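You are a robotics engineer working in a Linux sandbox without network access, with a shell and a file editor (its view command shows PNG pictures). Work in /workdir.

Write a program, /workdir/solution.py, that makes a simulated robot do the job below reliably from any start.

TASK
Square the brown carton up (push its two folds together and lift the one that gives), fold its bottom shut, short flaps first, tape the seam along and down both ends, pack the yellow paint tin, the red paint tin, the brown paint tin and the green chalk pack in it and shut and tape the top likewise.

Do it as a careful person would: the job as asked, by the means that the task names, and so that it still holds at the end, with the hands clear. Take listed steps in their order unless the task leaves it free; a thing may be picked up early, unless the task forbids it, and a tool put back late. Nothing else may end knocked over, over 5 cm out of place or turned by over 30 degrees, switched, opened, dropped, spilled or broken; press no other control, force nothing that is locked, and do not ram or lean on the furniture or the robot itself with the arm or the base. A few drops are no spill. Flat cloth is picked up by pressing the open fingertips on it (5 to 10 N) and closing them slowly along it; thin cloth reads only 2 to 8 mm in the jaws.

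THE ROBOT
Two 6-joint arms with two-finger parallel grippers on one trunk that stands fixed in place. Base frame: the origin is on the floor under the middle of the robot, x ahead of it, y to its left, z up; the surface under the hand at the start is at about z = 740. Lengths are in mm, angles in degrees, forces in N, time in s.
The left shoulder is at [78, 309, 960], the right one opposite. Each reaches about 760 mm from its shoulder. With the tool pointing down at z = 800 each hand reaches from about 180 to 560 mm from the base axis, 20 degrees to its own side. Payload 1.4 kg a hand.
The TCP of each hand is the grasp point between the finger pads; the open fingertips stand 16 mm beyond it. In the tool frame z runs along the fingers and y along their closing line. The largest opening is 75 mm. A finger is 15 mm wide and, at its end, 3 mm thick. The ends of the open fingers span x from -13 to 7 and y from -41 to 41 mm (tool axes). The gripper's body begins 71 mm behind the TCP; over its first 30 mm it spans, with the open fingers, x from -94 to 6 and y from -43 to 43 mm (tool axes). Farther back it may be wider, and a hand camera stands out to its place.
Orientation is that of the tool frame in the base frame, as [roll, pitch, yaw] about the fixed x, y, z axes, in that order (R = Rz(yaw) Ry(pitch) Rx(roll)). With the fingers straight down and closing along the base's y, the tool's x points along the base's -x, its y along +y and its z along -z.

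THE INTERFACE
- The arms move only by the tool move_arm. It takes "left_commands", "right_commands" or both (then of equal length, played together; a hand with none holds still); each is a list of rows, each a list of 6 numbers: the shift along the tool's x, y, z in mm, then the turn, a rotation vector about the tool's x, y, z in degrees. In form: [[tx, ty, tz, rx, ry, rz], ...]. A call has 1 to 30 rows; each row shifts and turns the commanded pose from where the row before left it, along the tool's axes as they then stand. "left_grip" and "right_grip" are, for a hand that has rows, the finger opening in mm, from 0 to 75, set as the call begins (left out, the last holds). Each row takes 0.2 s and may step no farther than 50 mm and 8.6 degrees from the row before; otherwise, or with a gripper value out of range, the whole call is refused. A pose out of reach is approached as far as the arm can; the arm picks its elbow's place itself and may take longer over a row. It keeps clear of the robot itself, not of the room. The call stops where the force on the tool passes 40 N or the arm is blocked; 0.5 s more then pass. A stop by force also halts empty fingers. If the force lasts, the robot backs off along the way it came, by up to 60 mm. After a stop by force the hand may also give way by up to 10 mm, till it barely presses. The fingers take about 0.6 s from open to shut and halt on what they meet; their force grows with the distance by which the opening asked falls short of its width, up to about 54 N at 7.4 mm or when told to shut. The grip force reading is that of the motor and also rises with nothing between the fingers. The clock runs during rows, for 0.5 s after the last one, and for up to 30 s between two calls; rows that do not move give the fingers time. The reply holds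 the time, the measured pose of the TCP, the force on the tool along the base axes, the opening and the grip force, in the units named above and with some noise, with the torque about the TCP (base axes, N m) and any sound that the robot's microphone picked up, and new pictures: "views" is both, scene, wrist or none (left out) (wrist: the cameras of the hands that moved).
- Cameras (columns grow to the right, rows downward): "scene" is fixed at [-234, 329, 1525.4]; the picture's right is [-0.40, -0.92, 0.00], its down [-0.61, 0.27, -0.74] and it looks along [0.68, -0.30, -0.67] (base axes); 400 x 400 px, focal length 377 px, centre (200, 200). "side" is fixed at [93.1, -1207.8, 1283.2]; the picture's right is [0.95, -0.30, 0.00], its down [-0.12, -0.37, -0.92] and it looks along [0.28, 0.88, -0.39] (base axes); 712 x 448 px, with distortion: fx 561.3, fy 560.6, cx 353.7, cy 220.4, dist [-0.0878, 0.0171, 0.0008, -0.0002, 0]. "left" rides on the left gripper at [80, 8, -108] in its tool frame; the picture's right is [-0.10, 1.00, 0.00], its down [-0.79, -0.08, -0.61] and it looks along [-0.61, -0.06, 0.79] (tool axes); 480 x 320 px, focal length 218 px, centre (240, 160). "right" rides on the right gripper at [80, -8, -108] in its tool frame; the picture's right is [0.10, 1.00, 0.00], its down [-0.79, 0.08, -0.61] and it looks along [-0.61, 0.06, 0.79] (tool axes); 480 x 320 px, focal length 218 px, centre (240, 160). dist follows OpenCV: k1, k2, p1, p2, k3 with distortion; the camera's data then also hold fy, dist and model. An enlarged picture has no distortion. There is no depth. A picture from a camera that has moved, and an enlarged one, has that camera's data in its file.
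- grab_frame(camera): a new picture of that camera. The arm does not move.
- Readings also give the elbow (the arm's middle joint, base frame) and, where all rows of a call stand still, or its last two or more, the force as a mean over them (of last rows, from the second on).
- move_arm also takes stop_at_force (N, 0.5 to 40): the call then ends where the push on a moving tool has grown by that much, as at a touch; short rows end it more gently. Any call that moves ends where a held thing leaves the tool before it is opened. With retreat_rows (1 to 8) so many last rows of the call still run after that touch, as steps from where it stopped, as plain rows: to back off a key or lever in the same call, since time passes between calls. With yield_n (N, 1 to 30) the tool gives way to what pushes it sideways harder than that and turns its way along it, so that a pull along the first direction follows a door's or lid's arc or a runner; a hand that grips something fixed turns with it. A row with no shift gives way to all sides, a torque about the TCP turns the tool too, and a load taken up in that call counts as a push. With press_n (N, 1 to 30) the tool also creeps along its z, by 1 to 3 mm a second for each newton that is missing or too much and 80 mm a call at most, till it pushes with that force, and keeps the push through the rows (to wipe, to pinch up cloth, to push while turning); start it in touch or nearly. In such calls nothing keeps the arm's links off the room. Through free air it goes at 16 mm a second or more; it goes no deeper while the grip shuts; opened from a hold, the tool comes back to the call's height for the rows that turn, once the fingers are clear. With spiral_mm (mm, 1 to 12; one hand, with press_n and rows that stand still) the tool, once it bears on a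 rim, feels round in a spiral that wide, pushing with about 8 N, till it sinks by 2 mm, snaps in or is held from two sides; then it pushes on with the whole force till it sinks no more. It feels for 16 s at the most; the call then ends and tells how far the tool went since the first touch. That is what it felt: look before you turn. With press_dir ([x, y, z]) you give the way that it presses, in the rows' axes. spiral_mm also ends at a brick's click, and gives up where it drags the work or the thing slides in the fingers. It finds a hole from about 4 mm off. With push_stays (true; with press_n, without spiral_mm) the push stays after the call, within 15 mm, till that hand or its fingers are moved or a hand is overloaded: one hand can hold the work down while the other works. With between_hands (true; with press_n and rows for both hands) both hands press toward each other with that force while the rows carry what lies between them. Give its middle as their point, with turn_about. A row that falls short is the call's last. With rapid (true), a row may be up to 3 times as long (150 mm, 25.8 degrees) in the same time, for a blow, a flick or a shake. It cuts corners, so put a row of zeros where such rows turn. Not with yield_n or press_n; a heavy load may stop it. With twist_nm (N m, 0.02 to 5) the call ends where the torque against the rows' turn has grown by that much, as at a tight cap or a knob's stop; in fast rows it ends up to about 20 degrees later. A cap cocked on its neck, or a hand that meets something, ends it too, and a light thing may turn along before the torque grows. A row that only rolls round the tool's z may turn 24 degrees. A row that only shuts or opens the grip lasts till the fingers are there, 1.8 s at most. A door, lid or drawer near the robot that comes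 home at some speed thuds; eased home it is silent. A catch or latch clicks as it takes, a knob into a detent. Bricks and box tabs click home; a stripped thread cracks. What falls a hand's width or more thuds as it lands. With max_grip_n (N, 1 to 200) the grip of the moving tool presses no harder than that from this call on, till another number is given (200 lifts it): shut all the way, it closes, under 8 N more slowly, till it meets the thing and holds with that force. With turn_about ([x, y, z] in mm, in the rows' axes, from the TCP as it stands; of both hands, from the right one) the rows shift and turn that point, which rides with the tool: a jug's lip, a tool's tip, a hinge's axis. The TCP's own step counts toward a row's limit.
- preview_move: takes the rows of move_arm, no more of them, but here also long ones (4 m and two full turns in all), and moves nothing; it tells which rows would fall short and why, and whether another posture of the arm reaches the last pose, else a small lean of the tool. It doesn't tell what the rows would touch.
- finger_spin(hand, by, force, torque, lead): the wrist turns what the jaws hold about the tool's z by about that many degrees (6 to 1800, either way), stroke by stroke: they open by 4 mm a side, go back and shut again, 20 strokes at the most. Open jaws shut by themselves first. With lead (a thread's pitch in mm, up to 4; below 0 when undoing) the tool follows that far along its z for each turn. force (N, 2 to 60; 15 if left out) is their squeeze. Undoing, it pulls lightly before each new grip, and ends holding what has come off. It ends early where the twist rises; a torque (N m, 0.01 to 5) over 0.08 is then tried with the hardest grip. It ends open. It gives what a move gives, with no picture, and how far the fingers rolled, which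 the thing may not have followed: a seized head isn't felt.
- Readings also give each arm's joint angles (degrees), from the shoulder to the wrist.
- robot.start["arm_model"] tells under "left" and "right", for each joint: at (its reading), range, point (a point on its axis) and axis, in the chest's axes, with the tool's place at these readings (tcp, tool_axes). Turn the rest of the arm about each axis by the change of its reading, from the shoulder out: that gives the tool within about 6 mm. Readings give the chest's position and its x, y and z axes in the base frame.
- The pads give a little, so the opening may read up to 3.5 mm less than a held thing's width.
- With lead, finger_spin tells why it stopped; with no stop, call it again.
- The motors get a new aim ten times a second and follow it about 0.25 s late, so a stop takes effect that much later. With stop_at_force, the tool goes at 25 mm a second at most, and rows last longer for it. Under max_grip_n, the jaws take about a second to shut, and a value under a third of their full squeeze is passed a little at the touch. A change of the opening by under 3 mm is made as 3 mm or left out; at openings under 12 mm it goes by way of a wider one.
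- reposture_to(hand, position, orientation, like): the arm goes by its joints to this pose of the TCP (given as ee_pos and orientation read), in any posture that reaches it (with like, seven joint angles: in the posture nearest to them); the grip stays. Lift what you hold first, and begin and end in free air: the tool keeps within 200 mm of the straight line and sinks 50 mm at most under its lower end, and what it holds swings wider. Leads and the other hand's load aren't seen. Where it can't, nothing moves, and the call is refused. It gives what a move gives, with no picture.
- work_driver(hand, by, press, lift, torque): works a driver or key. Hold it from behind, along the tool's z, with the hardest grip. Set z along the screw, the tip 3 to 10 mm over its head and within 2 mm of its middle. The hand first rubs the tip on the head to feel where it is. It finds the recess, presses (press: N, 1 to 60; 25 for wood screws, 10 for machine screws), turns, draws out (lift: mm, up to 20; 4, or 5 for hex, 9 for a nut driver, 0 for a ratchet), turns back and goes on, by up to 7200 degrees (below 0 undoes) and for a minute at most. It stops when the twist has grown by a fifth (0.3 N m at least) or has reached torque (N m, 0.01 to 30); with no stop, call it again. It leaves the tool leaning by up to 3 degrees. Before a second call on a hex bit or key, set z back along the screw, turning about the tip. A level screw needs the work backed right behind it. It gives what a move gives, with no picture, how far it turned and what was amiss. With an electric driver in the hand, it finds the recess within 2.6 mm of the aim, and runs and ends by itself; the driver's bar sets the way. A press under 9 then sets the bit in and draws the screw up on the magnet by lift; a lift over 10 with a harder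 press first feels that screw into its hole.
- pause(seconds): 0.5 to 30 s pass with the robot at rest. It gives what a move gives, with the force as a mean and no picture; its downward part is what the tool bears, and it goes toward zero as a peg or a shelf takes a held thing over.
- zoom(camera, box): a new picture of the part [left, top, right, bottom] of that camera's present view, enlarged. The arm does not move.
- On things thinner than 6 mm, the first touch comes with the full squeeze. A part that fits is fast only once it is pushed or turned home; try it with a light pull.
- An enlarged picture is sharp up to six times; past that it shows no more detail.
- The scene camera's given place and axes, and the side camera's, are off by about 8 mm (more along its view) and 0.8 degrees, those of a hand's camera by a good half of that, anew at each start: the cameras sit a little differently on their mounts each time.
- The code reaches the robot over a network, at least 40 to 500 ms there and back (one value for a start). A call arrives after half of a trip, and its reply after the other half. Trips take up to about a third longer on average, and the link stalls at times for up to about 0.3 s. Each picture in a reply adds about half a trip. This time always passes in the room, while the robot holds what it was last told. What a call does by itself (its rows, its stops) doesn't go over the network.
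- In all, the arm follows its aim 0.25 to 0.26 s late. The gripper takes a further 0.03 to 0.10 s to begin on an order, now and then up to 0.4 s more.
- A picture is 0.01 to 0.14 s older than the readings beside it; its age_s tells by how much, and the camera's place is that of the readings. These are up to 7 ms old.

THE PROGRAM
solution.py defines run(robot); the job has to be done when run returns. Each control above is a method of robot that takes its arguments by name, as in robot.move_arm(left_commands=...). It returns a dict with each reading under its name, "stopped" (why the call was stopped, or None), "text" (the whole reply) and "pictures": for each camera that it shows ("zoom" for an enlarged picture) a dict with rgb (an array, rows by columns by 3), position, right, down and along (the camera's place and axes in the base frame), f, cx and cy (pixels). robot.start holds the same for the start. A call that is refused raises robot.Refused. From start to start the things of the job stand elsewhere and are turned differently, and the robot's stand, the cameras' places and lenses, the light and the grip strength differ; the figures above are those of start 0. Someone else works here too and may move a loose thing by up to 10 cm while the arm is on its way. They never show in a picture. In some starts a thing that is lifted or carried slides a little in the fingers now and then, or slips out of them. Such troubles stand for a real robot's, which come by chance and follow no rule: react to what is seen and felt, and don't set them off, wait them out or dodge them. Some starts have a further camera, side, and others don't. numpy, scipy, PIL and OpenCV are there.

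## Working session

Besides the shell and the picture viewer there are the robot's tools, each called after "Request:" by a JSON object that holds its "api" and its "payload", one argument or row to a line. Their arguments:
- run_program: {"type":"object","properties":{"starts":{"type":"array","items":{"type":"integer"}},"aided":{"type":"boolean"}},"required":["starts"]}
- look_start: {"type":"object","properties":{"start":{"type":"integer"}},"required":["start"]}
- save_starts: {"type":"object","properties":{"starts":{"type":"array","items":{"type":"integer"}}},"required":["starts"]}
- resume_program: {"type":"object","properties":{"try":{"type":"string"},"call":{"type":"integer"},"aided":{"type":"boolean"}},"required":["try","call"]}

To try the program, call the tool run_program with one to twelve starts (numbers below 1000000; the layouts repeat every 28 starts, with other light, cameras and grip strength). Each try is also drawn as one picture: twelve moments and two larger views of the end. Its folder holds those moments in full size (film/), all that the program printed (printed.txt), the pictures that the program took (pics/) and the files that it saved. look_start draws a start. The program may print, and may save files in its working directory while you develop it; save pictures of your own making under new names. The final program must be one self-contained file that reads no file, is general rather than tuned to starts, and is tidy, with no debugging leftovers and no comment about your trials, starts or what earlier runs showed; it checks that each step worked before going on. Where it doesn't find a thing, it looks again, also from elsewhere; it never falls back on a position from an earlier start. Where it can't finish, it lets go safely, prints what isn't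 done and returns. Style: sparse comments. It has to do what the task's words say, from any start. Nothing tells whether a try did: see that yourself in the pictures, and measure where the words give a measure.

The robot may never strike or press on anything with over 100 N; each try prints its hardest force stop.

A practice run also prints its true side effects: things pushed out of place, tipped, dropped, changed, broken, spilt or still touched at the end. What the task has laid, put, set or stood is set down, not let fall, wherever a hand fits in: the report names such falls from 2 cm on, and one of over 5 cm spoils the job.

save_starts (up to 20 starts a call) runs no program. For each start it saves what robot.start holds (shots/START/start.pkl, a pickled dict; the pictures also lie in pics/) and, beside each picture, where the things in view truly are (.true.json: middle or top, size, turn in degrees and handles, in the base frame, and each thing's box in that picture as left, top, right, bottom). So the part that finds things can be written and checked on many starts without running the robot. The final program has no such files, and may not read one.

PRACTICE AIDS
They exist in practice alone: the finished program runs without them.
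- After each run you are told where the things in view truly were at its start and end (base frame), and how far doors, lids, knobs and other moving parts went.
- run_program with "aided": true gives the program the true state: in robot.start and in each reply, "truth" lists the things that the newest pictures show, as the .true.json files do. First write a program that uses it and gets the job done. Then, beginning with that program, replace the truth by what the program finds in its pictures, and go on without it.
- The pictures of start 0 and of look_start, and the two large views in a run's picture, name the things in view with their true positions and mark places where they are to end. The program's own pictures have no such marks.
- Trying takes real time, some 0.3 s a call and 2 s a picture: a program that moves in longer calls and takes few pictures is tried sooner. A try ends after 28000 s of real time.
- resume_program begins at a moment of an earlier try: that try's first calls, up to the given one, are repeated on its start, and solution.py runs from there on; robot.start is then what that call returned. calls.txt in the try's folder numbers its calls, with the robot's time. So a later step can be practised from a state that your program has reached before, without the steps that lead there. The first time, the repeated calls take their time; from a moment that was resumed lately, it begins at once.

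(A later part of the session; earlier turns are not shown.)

View /workdir/runs/124_start131/film.png

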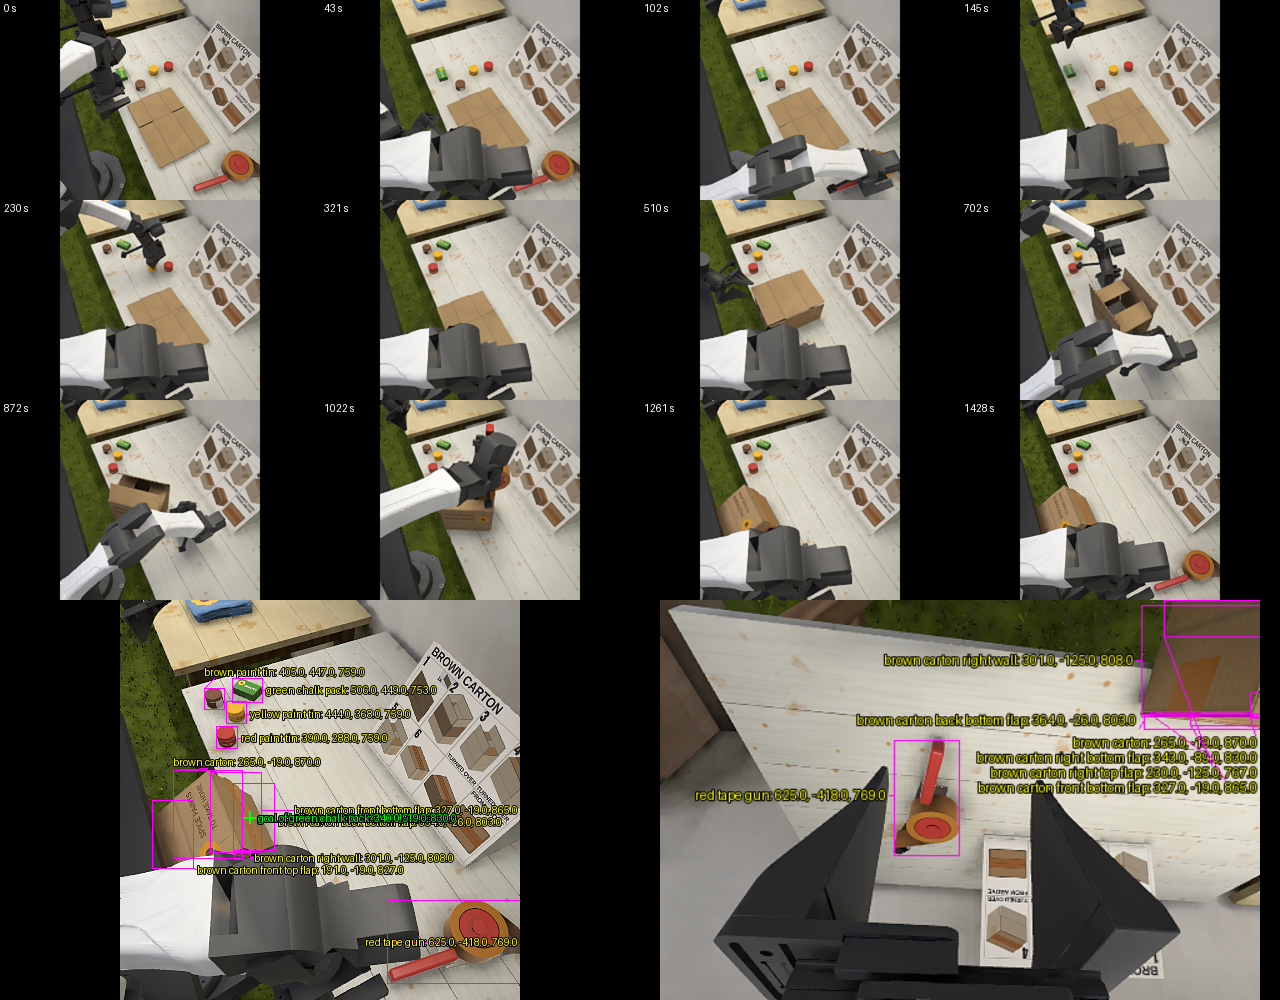

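```bash
cd /workdir && ls runs/124_start131 runs/124_start131/film && tail -90 runs/124_start131/calls.txt | cut -c1-220 && ls runs/124_start131/pics | tail -40
```

```text
runs/124_start131:
calls.txt
film
film.png
pics
printed.txt
solution.py

runs/124_start131/film:
00_0s.png
01_43s.png
02_102s.png
03_145s.png
04_230s.png
05_321s.png
06_510s.png
07_702s.png
08_872s.png
09_1022s.png
10_1261s.png
11_1428s.png
627 1247.3 s move_arm
628 1248.7 s move_arm
629 1251.7 s move_arm
630 1254.1 s move_arm
631 1257.3 s move_arm
632 1257.6 s grab_frame
633 1260.5 s move_arm
634 1263.6 s move_arm
635 1263.8 s grab_frame
636 1266.6 s move_arm
637 1271.3 s move_arm
638 1271.6 s grab_frame
639 1275.4 s move_arm
640 1278.8 s move_arm
641 1279.1 s grab_frame
642 1282.2 s move_arm
643 1284.4 s move_arm
644 1286.0 s move_arm
645 1287.6 s move_arm
646 1290.8 s move_arm
647 1291.1 s grab_frame
648 1294.0 s move_arm
649 1297.1 s move_arm
650 1297.3 s grab_frame
651 1300.1 s move_arm
652 1304.9 s move_arm
653 1305.2 s grab_frame
654 1309.0 s move_arm
655 1312.4 s move_arm
656 1312.7 s grab_frame
657 1315.9 s move_arm
658 1318.3 s move_arm
659 1319.9 s move_arm
660 1321.5 s move_arm
661 1324.7 s move_arm
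662 1325.1 s grab_frame
663 1328.0 s move_arm
664 1331.0 s move_arm
665 1331.3 s grab_frame
666 1334.1 s move_arm
667 1339.0 s move_arm
668 1339.2 s grab_frame
669 1343.1 s move_arm
670 1346.5 s move_arm
671 1346.8 s grab_frame
672 1350.0 s move_arm
673 1352.5 s move_arm
674 1354.1 s move_arm
675 1355.7 s move_arm
676 1358.9 s move_arm
677 1359.2 s grab_frame
678 1362.2 s move_arm
679 1365.3 s move_arm
680 1365.5 s grab_frame
681 1368.5 s move_arm
682 1373.3 s move_arm
683 1373.7 s grab_frame
684 1377.4 s move_arm
685 1380.8 s move_arm
686 1381.1 s grab_frame
687 1384.4 s move_arm
688 1387.0 s move_arm
689 1388.5 s move_arm
690 1390.2 s move_arm
691 1394.0 s move_arm
692 1394.2 s grab_frame
693 1396.2 s move_arm
694 1396.5 s grab_frame
695 1397.9 s move_arm
696 1398.9 s move_arm
697 1399.9 s move_arm
698 1400.9 s move_arm
699 1401.9 s move_arm
700 1402.9 s move_arm
701 1404.3 s move_arm
702 1406.3 s move_arm
703 1408.1 s move_arm
704 1412.1 s move_arm
705 1413.5 s move_arm
706 1414.6 s move_arm
707 1415.5 s move_arm
708 1416.5 s move_arm
709 1417.6 s move_arm
710 1418.5 s move_arm
711 1419.9 s move_arm
712 1420.9 s move_arm
713 1422.9 s move_arm
714 1425.1 s move_arm
715 1425.3 s grab_frame
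716 1428.1 s move_arm
673_right.json
673_right.png
690_left.json
690_left.png
694_right.json
694_right.png
697_left.json
697_left.png
700_right.json
700_right.png
706_left.json
706_left.png
709_right.json
709_right.png
712_left.json
712_left.png
715_right.json
715_right.png
721_left.json
721_left.png
725_right.json
725_right.png
728_left.json
728_left.png
731_right.json
731_right.png
737_left.json
737_left.png
740_right.json
740_right.png
743_left.json
743_left.png
746_right.json
746_right.png
752_right.json
752_right.png
754_right.json
754_right.png
776_right.json
776_right.png
```

```bash
cd /workdir && cat src/50_steps.py
```

```text
# ---------------------------------------------------------------- the job

# Where the carton best stands for each step (x, y, yaw), as far as the table and the things on it allow.
SQUARING_SPOT, SHORT_FLAPS_SPOT, LONG_FLAPS_SPOT = (440, -120, -90), (405, 0, -90), (480, -120, -85)
TAPING_SPOT, TURNING_SPOT, PACKING_SPOT = (460, -60, -28), (415, 0, -90), (400, 10, -42)


def sheared(lying, shear):
    """The lying carton opened to another angle over the wall that stays down."""
    return lying.at((*level(*lying.spot)(70 * (cos(shear) - cos(lying.shear)), 0, 0)[:2], lying.yaw), shear=shear)


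class Roller:
    """Leads the tape gun's roller along the carton, learning where the surface is from how the arm gives."""

    def __init__(self, bench, rim):
        self.bench, self.rim, self.grip = bench, rim, bench.grips['right'][1]
        self.shift, self.pull, self.got, self.heard = np.zeros(3), 0.0, -TAPE_END, ''

    def pose(self, distance, lean, force, out=0):
        point, normal, run = track(distance)
        pose = rolling(self.rim, point + self.shift + normal * (out - force), lean, self.grip)
        return pose.pushing(self.rim.R @ (self.pull * run - force * normal), self.grip.inverse()(ROLLER))

    def roll(self, distance, force, lean=None, left=None):
        """Returns how far the roller stays behind. Where it has sprung ahead, it is not led back over the tape."""
        distance = np.clip(self.got - 12, distance, TAPE_END)
        lean = gun_lean(distance) if lean is None else lean
        self.bench.move(left, self.pose(distance, lean, force), step=6, swing=3)
        self.heard += str(self.bench.reply.get('heard') or '')
        point = (self.rim.inverse() @ self.bench.right.pose @ self.grip.inverse())(ROLLER) - self.shift * (1, 0, 1)
        got = self.got = distance_on_track(point)
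        on_track, normal, _ = track(got)
        above = (point - on_track) @ normal + force
        self.bench.report('roll', V(distance, lean, force), V(distance - got, above, point[1], self.pull), self.shift, self.bench.reply.get('heard', ''))  #DEV
        if not -80 < distance - got < 45 or abs(above) > 30:
            raise Trouble('the roller has left the carton')
        self.pull = np.clip(self.pull + 0.08 * (distance - got), -1, 4 if force > 3 else 1.2)
        self.shift = self.shift + normal * above * (force > 3) - V(0, 0.5 * point[1], 0)
        return distance - got

    def round_edge(self, *distances):
        for distance in distances:
            behind = self.roll(distance, 1.5)
        for _ in range(6):
            if behind < 3:
                return
            self.shift += min(behind / 4, 5) * track(distances[-1])[1]
            behind = self.roll(distances[-1], 1.5)
        raise Trouble('the roller does not get round the edge')


class Job(Bench):
    def make_room(self):
        if 'unseen' in self.blocks:
            self.rest()
            self.survey()
        self.park_gun()
        self.clear_table()
        self.bring(self.squaring_room, SQUARING_SPOT)
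        self.calibrate(self.glances(), self.carton.spot, 9)

    def park_gun(self):
        """Has the tape gun lie out of the way, turned so that it can be taken for taping."""
        def spot(x):
            return V(*place(V(*x[:2], 0), Rz(x[2]), TAPING.p).p[:2], x[2])

        def margins(spot):
            yield (self.on_table([spot])[0] - 30) / 3
            yield self.clearance(block_of('gun', spot), 'gun') / 2
            for grip in (TAPING, carrying('gun', 0, 25)):
                yield from self.reach('right', 'gun', spot, grip)

        x, margin = nearest(lambda x: margins(spot(x)), (340, -630, 50), (20, 30, 6), (7, 5, 3))
        here = self.spots['gun'][:3]
        if np.hypot(*(here - spot(x))[:2]) > 70 or min(margins(here)) < min(2, margin - 3):
            self.shift_gun(spot(x))

    def return_gun(self):
        if self.gun_home:
            posture, grip = self.gun_home
            home = self.right.true(posture) @ grip.inverse()
            spot = V(*home.p[:2], atan(home.R[1, 0], home.R[0, 0]))
            self.shift_gun(spot)
            if np.hypot(*self.spots['gun'][:2] - spot[:2]) > 20 or abs(wrap(self.spots['gun'][2] - spot[2])) > 12:
                raise Trouble('the tape gun is not at its place')

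    def squaring_room(self, carton):
        flat = sheared(carton, FLAT)
        yield self.room(left=(backing(flat, 0), SHUT), right=(at_fold(flat, 'right', 255, 0), SHUT))
        yield self.room(left=(backing(flat, 100), SHUT), right=(raising(flat, (100, 6), 100), SHUT))
        yield self.room(left=(at_fold(flat, 'left', -114, 70), SHUT), right=(at_fold(flat, 'right', 255, 70), SHUT)) + 3
        yield self.room(left=(at_fold(flat, 'left', -150, 50, lean=48), SHUT)) + 6
        yield self.room(right=(raising(flat, (100, 6), 157), SHUT))
        yield self.room(left=(standing_up(sheared(flat, 100), flat.spot, 0) @ Pose((0, 0, -55)), OPEN)) + 6

    def square(self):
        if self.carton.shear < 55:
            self.push_folds(self.bring(self.squaring_room, SQUARING_SPOT))
            if self.look().shear < 55:
                raise Trouble('the carton does not stay open')

    def push_folds(self, carton):
        flat, first = sheared(carton, FLAT), carton.shear
        hinge = self.feel_for_fold(flat, first)

        def push(angles, share=1):
            """Returns how much farther apart the fingertips are than the folds should be."""
            self.move([backing(flat, a, share) for a in angles], [raising(flat, hinge, a, share) for a in angles],
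                      step=12)
            span = np.linalg.norm(self.left.pose(TIP) - self.right.pose(EDGE))
            self.report('span', angles[-1], span - np.hypot(193 + 140 * cos(angles[-1]), 140 * sin(angles[-1])))  #DEV
            return span - np.hypot(193 + 140 * cos(angles[-1]), 140 * sin(angles[-1]))

        self.expected = [sheared(flat, shear) for shear in (85, 50, 25)]
        if abs(push([first], 0.3)) > 16:
            raise Trouble('the fingers are not on the folds')
        way = np.linspace(first, first + 36, 10)
        if push(way) > 10:
            push(way[::-1])
            raise Trouble('the fold does not give')
        push(np.arange(way[-1] + 4, 106, 4))
        self.move([at_fold(flat, 'left', -130, 10, lean=50), at_fold(flat, 'left', -150, 50, lean=48)])
        self.rest('left')
        self.move(right=[raising(flat, hinge, a) for a in range(109, 158, 4)], step=12)
        self.move(right=[raising(flat, hinge, a, max(0, (a - 100) / 57), max(0, 100 - a)) for a in range(150, 74, -5)])
        self.move(right=raising(flat, hinge, 75, 0, 65).moved(0, 0, 20))

    def feel_for_fold(self, flat, angle):
        """Sets the fingertips on the folds, the right one level with the crease: pushed off it, nothing gives."""
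        def swung(z, by):
            q = self.right.joints(at_fold(flat, 'right', 82 + 140 * cos(angle), z))
            return self.right.true(q - (by, 0, 0, 0, 0, 0))

        self.travel('left', at_fold(flat, 'left', -114, 70), 0)
        self.travel('right', at_fold(flat, 'right', 255, 70), 0)
        self.move(at_fold(flat, 'left', -113, 12), at_fold(flat, 'right', 254, 12), step=15)
        self.settle(*SIDE, within=2)
        self.move(at_fold(flat, 'left', -108, 2, 0, 8), at_fold(flat, 'right', 254, 0, 0, 4), step=5)
        z = crease = self.right.pose(EDGE)[2] - TABLE + 3 + 140 * sin(angle)
        for _ in range(8):
            self.move(right=[swung(z - 5, 5)] + [swung(z, by) for by in range(5, -1, -1)], step=7)
            miss = self.right.pose(EDGE)[2] - TABLE - crease
            self.report('fold', z, miss)  #DEV
            if abs(miss) < 1.4:
                return 82, z - 140 * sin(angle)
            self.move(right=swung(z, 5), step=10)
            z -= 0.6 * miss
        raise Trouble('the fingertip does not meet the crease')

    def short_flaps_room(self, carton):
        for side in SIDE:
            for angle, out in ((0, 55), (90, 0), (130, 0), (165, 0)):
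                yield self.room(**{side: (on_short_flap(carton.rim, side, angle, out), SHUT),
                                   OTHER[side]: (steadying(carton, OTHER[side]), SHUT)})
            yield self.room(**{side: (steadying(carton, side) @ Pose((0, 0, -65)), OPEN)}) + 4

    def standing_room(self, carton):
        for share in (1, 0.7):
            yield self.room(left=(standing_up(self.carton, carton.spot, share), SHUT))
        yield from self.short_flaps_room(carton)

    def stand_up(self):
        if self.carton.roll == 0:
            return
        lying = replace(self.carton, upper=STRAIGHT, lower=STRAIGHT)
        spot, _ = self.station(self.standing_room, SHORT_FLAPS_SPOT, roll=0)
        grip = pinch(lying, 1, -50, -45, -28)
        self.travel('left', grip.moved(0, 0, -22) @ Pose((0, 0, -55)), 70)
        self.move(left=grip.moved(0, 0, -22), step=12)
        self.move(left=[grip.moved(0, 0, -12)] * 4, left_grip=0)
        self.check_pinch('left')
        standing = lying.at(spot, roll=0)
        self.expected = [standing]
        self.move(left=[standing_up(lying, spot, share) for share in np.linspace(0, 1, 19)[1:]])
        self.move(left=[pinch(standing, 1, -50, -45, bend) for bend in (-7, 0)], step=8, swing=3)
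        self.let_flap_go('left', 40, 60)
        if self.look().roll != 0:
            raise Trouble('the carton does not stand up')

    def fold(self, flap, angle, crease, room, spot):
        """Creases a flap so that it stays at about this angle."""
        if self.carton.upper[flap] < angle / 2:
            carton = self.bring(room, spot)
            self.expected = [replace(carton, upper=carton.upper[:flap] + (angle,) + carton.upper[flap + 1:])]
            crease(carton)
            if self.look().upper[flap] < angle / 2:
                raise Trouble('the flap does not stay folded')

    def fold_short_flaps(self):
        for side in ('right', 'left'):
            crease = partial(self.crease_short_flap, side)
            self.fold(2 + SIDE[side], 74, crease, self.short_flaps_room, SHORT_FLAPS_SPOT)

    def crease_short_flap(self, side, carton):
        """Bends a short flap deep into the carton, so that it stays about level, while the other hand holds on."""
        s, arm, holder = -SIDE[side], self.arms[side], self.arms[OTHER[side]]
        self.pinch_flap(holder.side, steadying(carton, holder.side), 65, 60)
        held, first = holder.aim, holder.pose.p
        rim = square = carton.rim @ Pose(-s * V(70 * cos(carton.shear), 70 * sin(carton.shear) - 70, 0))
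        self.travel(side, on_short_flap(rim, side, 0, 30 + max(0, 82 * cos(carton.shear))), 60)
        self.settle(side)
        angles, force = [-14, -14, -14], 2
        for _ in range(20):
            aim = min(angles[-1] + (14 if angles[-1] < 40 else 20), 168)
            normal = rim.R @ V(s * cos(aim), 0, sin(aim))
            self.move(**{side: on_short_flap(rim, side, aim, 0, force), side + '_grip': 60 * (max(angles) < 45),
                         holder.side: held.pushing(force * normal * (1, 1, 0), np.zeros(3))}, step=12)
            rim = square.moved((holder.pose.p - first) * (1, 1, 0))
            lag = arm.pose(PAD) - arm.aim(PAD)
            point = rim.inverse()(arm.pose(PAD) - normal * (3.5 + 10 * abs(normal @ arm.aim.R[:, 0])))
            angles.append(wrap(atan(100 - s * point[0], point[2] + 3.5) - 90) + 90)
            force = np.clip(force + 0.2 * lag @ normal, 0, 12)
            self.probe(aim, angles[-1], force)  #DEV
            if angles[-1] > 152 or force > 11 and angles[-1] - angles[-3] < 3:
                break
        self.report('short', side, V(*angles[3:]), force)  #DEV
        way = [on_short_flap(rim, side, a) for a in (150, 135, 120, 100, 85) if a < angles[-1] or a == 85]
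        self.move(**{side: way + [way[-1].moved(0, 0, 90)], holder.side: held}, step=15)
        self.let_flap_go(holder.side, 40, 65)
        if angles[-1] > 60:
            self.expected = [replace(self.expected[0], x=rim.p[0], y=rim.p[1], shear=np.clip(carton.shear, 87, 93))]

    def long_flaps_room(self, carton):
        for s in (1, -1):
            keeper = on_both_short_flaps(carton, s, -4), OPEN
            yield self.room(left=(bending(carton, s, 0) @ Pose((0, 0, -50)), SHUT),
                            right=(on_both_short_flaps(carton, s, 90), OPEN))
            yield self.room(left=(bending(carton, s, 40), SHUT), right=keeper)
            yield self.room(left=(bending(carton, s, 82), SHUT))

    def fold_long_flaps(self):
        for s in (1, -1):
            self.fold(1 + s, 40, partial(self.crease_long_flap, s), self.long_flaps_room, LONG_FLAPS_SPOT)

    def crease_long_flap(self, s, carton):
        """Rolls a long flap down over the short ones, which the right hand keeps down till it covers them."""
        covered = 44 if s > 0 else 32
        self.travel('right', on_both_short_flaps(carton, s, 85), 75)
        self.move(right=on_both_short_flaps(carton, s, 60), step=15)
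        self.settle('right')
        self.move(right=[on_both_short_flaps(carton, s, 20), on_both_short_flaps(carton, s, -4, 4)], step=6)
        self.pinch_flap('left', pinch(carton, s, -86, -83), 50, 45)
        self.move(left=[bending(carton, s, a) for a in np.linspace(0, covered, 7)[1:]], step=10, swing=4)
        self.move(right=[on_both_short_flaps(carton, s, z) for z in (20, 90)], step=15)
        self.move(left=[bending(carton, s, a) for a in np.linspace(covered, 82, 7)[1:]], step=10, swing=4)
        self.check_pinch('left')
        self.note_carton(self.expected[0])
        back = [bending(carton, s, a) for a in (70, 60, 50)] + [pinch(carton, s, -86, -83, 42)]
        self.move(left=back, step=10, swing=4)
        self.let_flap_go('left', 20, 50)

    def taping_room(self, carton):
        gun = np.vstack([hand_balls(20), balls_of('gun', TAPING)])
        first, second = (on_both_long_flaps(carton, 3), hand_balls(45)), (beside_seam(carton, 4), SHUT)
        for distance, lean, out in ((-TAPE_END, 0, 25), (-110, 0, 0), (-35, 0, 0), (82, 52, 0), (125, 58, 0),
                                    (TAPE_END, 58, 0), (TAPE_END, 40, 25), (TAPE_END, 28, 25)):
            point, normal, _ = track(distance)
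            yield self.room('gun', apart=22, left=first if distance < 0 else second,
                            right=(rolling(carton.rim, point + out * normal, lean), gun))
        yield self.room(left=(on_both_long_flaps(carton, 80), OPEN))

    def tape(self):
        self.park_gun()
        carton = self.bring(self.taping_room, TAPING_SPOT)
        self.pick('right', 'gun', lambda: TAPING)
        self.run_tape(carton)
        self.rest('left')
        self.put('right', self.spots['gun'])
        carton = self.look()
        views = self.views + self.view('right', carton.rim(103, 0, -25), carton.yaw + 135, 200, 45)
        self.rest()
        shown = list(tape_shown(views, carton.rim))
        self.report('tape', shown, carton, views=views)  #DEV
        if min(carton.upper) < 80 or any(share < 0.7 for share in shown if share is not None):
            raise Trouble('the tape does not lie along the seam and down both ends')

    def run_tape(self, carton):
        roller = Roller(self, carton.rim)
        self.travel('right', roller.pose(-TAPE_END, 0, 0, 29))
        self.settle('right')
        roller.grip = find_grip(self.snap('right'), roller.grip, (3, 1, 1, 10))
        self.grips['right'] = 'gun', roller.grip
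        if min(slack(self.right.joints(roller.pose(d, gun_lean(d), 0))) for d in (-TAPE_END, -120, TAPE_END)) < -2.5:
            raise Trouble('the tape gun has slipped too far in the hand')
        self.travel('left', on_both_long_flaps(carton, 80), 75)
        self.settle('left')
        presses = [(42, 3, 75), (25, 9, 60), (12, 11, 45)] if min(carton.upper) < 80 else [(12, 0, 45)]
        for z, force, opening in presses + [(3, 12, 45)]:
            self.move(left=on_both_long_flaps(carton, z, force), left_grip=opening, step=5)
        self.move(right=roller.pose(-TAPE_END, 0, 0, 4), step=5)
        self.settle('right')
        roller.roll(-TAPE_END, 7)
        roller.pull = 0.8
        for distance in (10, 20, 30, 38):
            roller.roll(distance - TAPE_END, 7)
        if 'rip' not in roller.heard:
            raise Trouble('the tape does not take hold')
        roller.round_edge(-130, -120, -110, -100, -88)
        for distance in (-88, -76, -63, -50, -35):
            roller.roll(distance, 7)
        away = on_both_long_flaps(carton, 20)
        self.move(left=[on_both_long_flaps(carton, 4), away, away.moved(carton.rim.R @ V(-100, 60, 50))])
        self.expected = [replace(carton, upper=CLOSED)]
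        self.blocks['carton'] = self.expected[0].block
        self.travel('left', Pose((330, 330, 1000), hand(-30, 30)), 0)
        for distance in (-20, -5, 10, 25, 40, 55, 70, 82):
            roller.roll(distance, 7)
        self.travel('left', beside_seam(carton, 35))
        self.settle('left')
        self.move(left=[beside_seam(carton, 8), beside_seam(carton, 4, 18)], step=8)
        roller.roll(90, 7)
        roller.round_edge(95, 105, 115, 125, 137)
        roller.shift[2] = 0
        for distance in (137, 146, 155, 164, TAPE_END):
            roller.roll(distance, 6, left=beside_seam(carton, 4, 18, 4))
        for lean in range(52, 27, -6):
            roller.roll(TAPE_END - 3, 5, lean)
            if lean < 45 and roller.heard.endswith('snap'):
                break
        roller.pull, lean = 0, min(lean, 40)
        self.move(beside_seam(carton, 4, 18), roller.pose(TAPE_END, lean, 0, 20), step=5)
        lifted = roller.pose(TAPE_END, lean, 0, 25).moved(0, 0, 70)
        self.move([beside_seam(carton, 4), beside_seam(carton, 35)], lifted, step=10)

    def tipping(self, carton, spot):
        """The hold and the frames that tip the carton away from the robot by a quarter turn."""
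        way = between(carton, carton.at(spot, roll=carton.roll + 90), 7)
        hold = (54, 118, (-28, -12)) if carton.roll == 0 else (54, 30, (-22, -28))
        return hold, way, [carton.frame] + [c.frame.moved(0, 0, 15) for c in way] + [way[-1].frame]

    def turning_room(self, carton):
        for roll in range(int(carton.roll), 91, 90):
            hold, way, frames = self.tipping(replace(carton, roll=roll), carton.spot)
            for tipped, frame, out in zip(way[::3], frames[::4], (25, 0, 25)):
                yield self.footing(tipped) + 3
                for side in SIDE:
                    yield self.room(**{side: (astride(frame, side, *hold, out=out), SHUT)})

    def turn_over(self):
        while self.carton.roll < 180:
            carton = self.bring(self.turning_room, TURNING_SPOT)
            hold, way, frames = self.tipping(carton, self.station(self.turning_room, TURNING_SPOT)[0])
            self.expected = way[-1:]
            self.carry(frames, dict.fromkeys(SIDE, hold), 103.5, 10)
            if self.look().roll == carton.roll:
                raise Trouble('the carton does not turn over')
        self.note_carton(replace(self.carton, roll=0, upper=STRAIGHT, lower=CLOSED, shear=180 - self.carton.shear))

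    def packing_room(self, carton):
        for name in GOODS:
            for inset, z in ((16, 225), (0, 150), (0, 35)):
                yield self.room(left=(in_slot(carton, name, inset, z), OPEN))

    def pack(self, name):
        if name not in self.blocks:
            if self.shows_inside(name):
                return self.rest()
            self.locate(name)
        self.set_in(name)
        if not self.shows_inside(name):
            raise Trouble(f'the {GOODS[name]} is not in the carton')
        self.look()

    def set_in(self, name):
        def choose():
            grip, margin = self.packing_grip(name, self.spots[name])
            return grip if margin > 2 and not self.fallen[name] else None

        carton = self.bring(self.packing_room, PACKING_SPOT)
        for _ in range(4):
            if self.pick('left', name, choose):
                break
            self.park(name)
        else:
            raise Trouble(f'the {GOODS[name]} can not be taken for packing')
        floor = SIZES[name][2] + 5
        self.travel('left', in_slot(carton, name, 16, 225))
        self.move(left=[in_slot(carton, name, *at) for at in ((16, 185), (0, 150), (0, floor + 50))], step=15)
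        self.settle('left')
        self.move(left=[in_slot(carton, name, 0, floor + z) for z in (16, 0)], step=6)
        self.report('packed', name, self.left.pose.p - self.left.aim.p, self.left.width)  #DEV
        self.empty('left')
        self.grip('left', self.left.width + 10)
        self.move(left=[in_slot(carton, name, *at) for at in ((0, 140), (11, 205))], step=20)

    def shows_inside(self, name):
        """Looks into the carton from above each slot in turn, till a thing's colour shows there."""
        spots = level(*self.carton.spot)(slab(range(-80, 81, 5), range(-50, 51, 5), [SIZES[name][2] + 7]))
        for slot in sorted(SLOTS, key=lambda other: other != name):
            self.travel('left', in_slot(self.carton, slot, 16, 225), 75, rest=2)
            views = [self.snap('left')]
            shown = colour_at(views, name, spots[:, None] + drum(9, [0], 60)).mean(1).max()
            self.report('inside', name, self.carton, shown, views=views)  #DEV
            if shown > (0.65 if name == 'brown' else 0.3):
                return True
        return False

    def do(self, step):
        """Runs a step; after a mishap, lets go, looks and runs it again from where things stand."""
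        for left in (3, 2, 1, 0):
            try:
                if left < 3 and self.carton:
                    self.look()
                return step()
            except Exception:
                self.report('TROUBLE', repr(sys.exc_info()[1]))  #DEV
                with suppress(Exception):
                    self.let_go()
                if not left:
                    raise

    def steps(self):
        return [('make room', self.make_room),
                ('square the carton up', self.square),
                ('stand it on its top', self.stand_up),
                ("fold the bottom's short flaps", self.fold_short_flaps),
                ("fold the bottom's long flaps", self.fold_long_flaps),
                ('tape the bottom', self.tape),
                ('turn the carton over', self.turn_over),
                *[(f'pack the {GOODS[name]}', partial(self.pack, name)) for name in GOODS],
                ("fold the top's short flaps", self.fold_short_flaps),
                ("fold the top's long flaps", self.fold_long_flaps),
                ('tape the top', self.tape),
                ('put the tape gun back', self.return_gun)]
```

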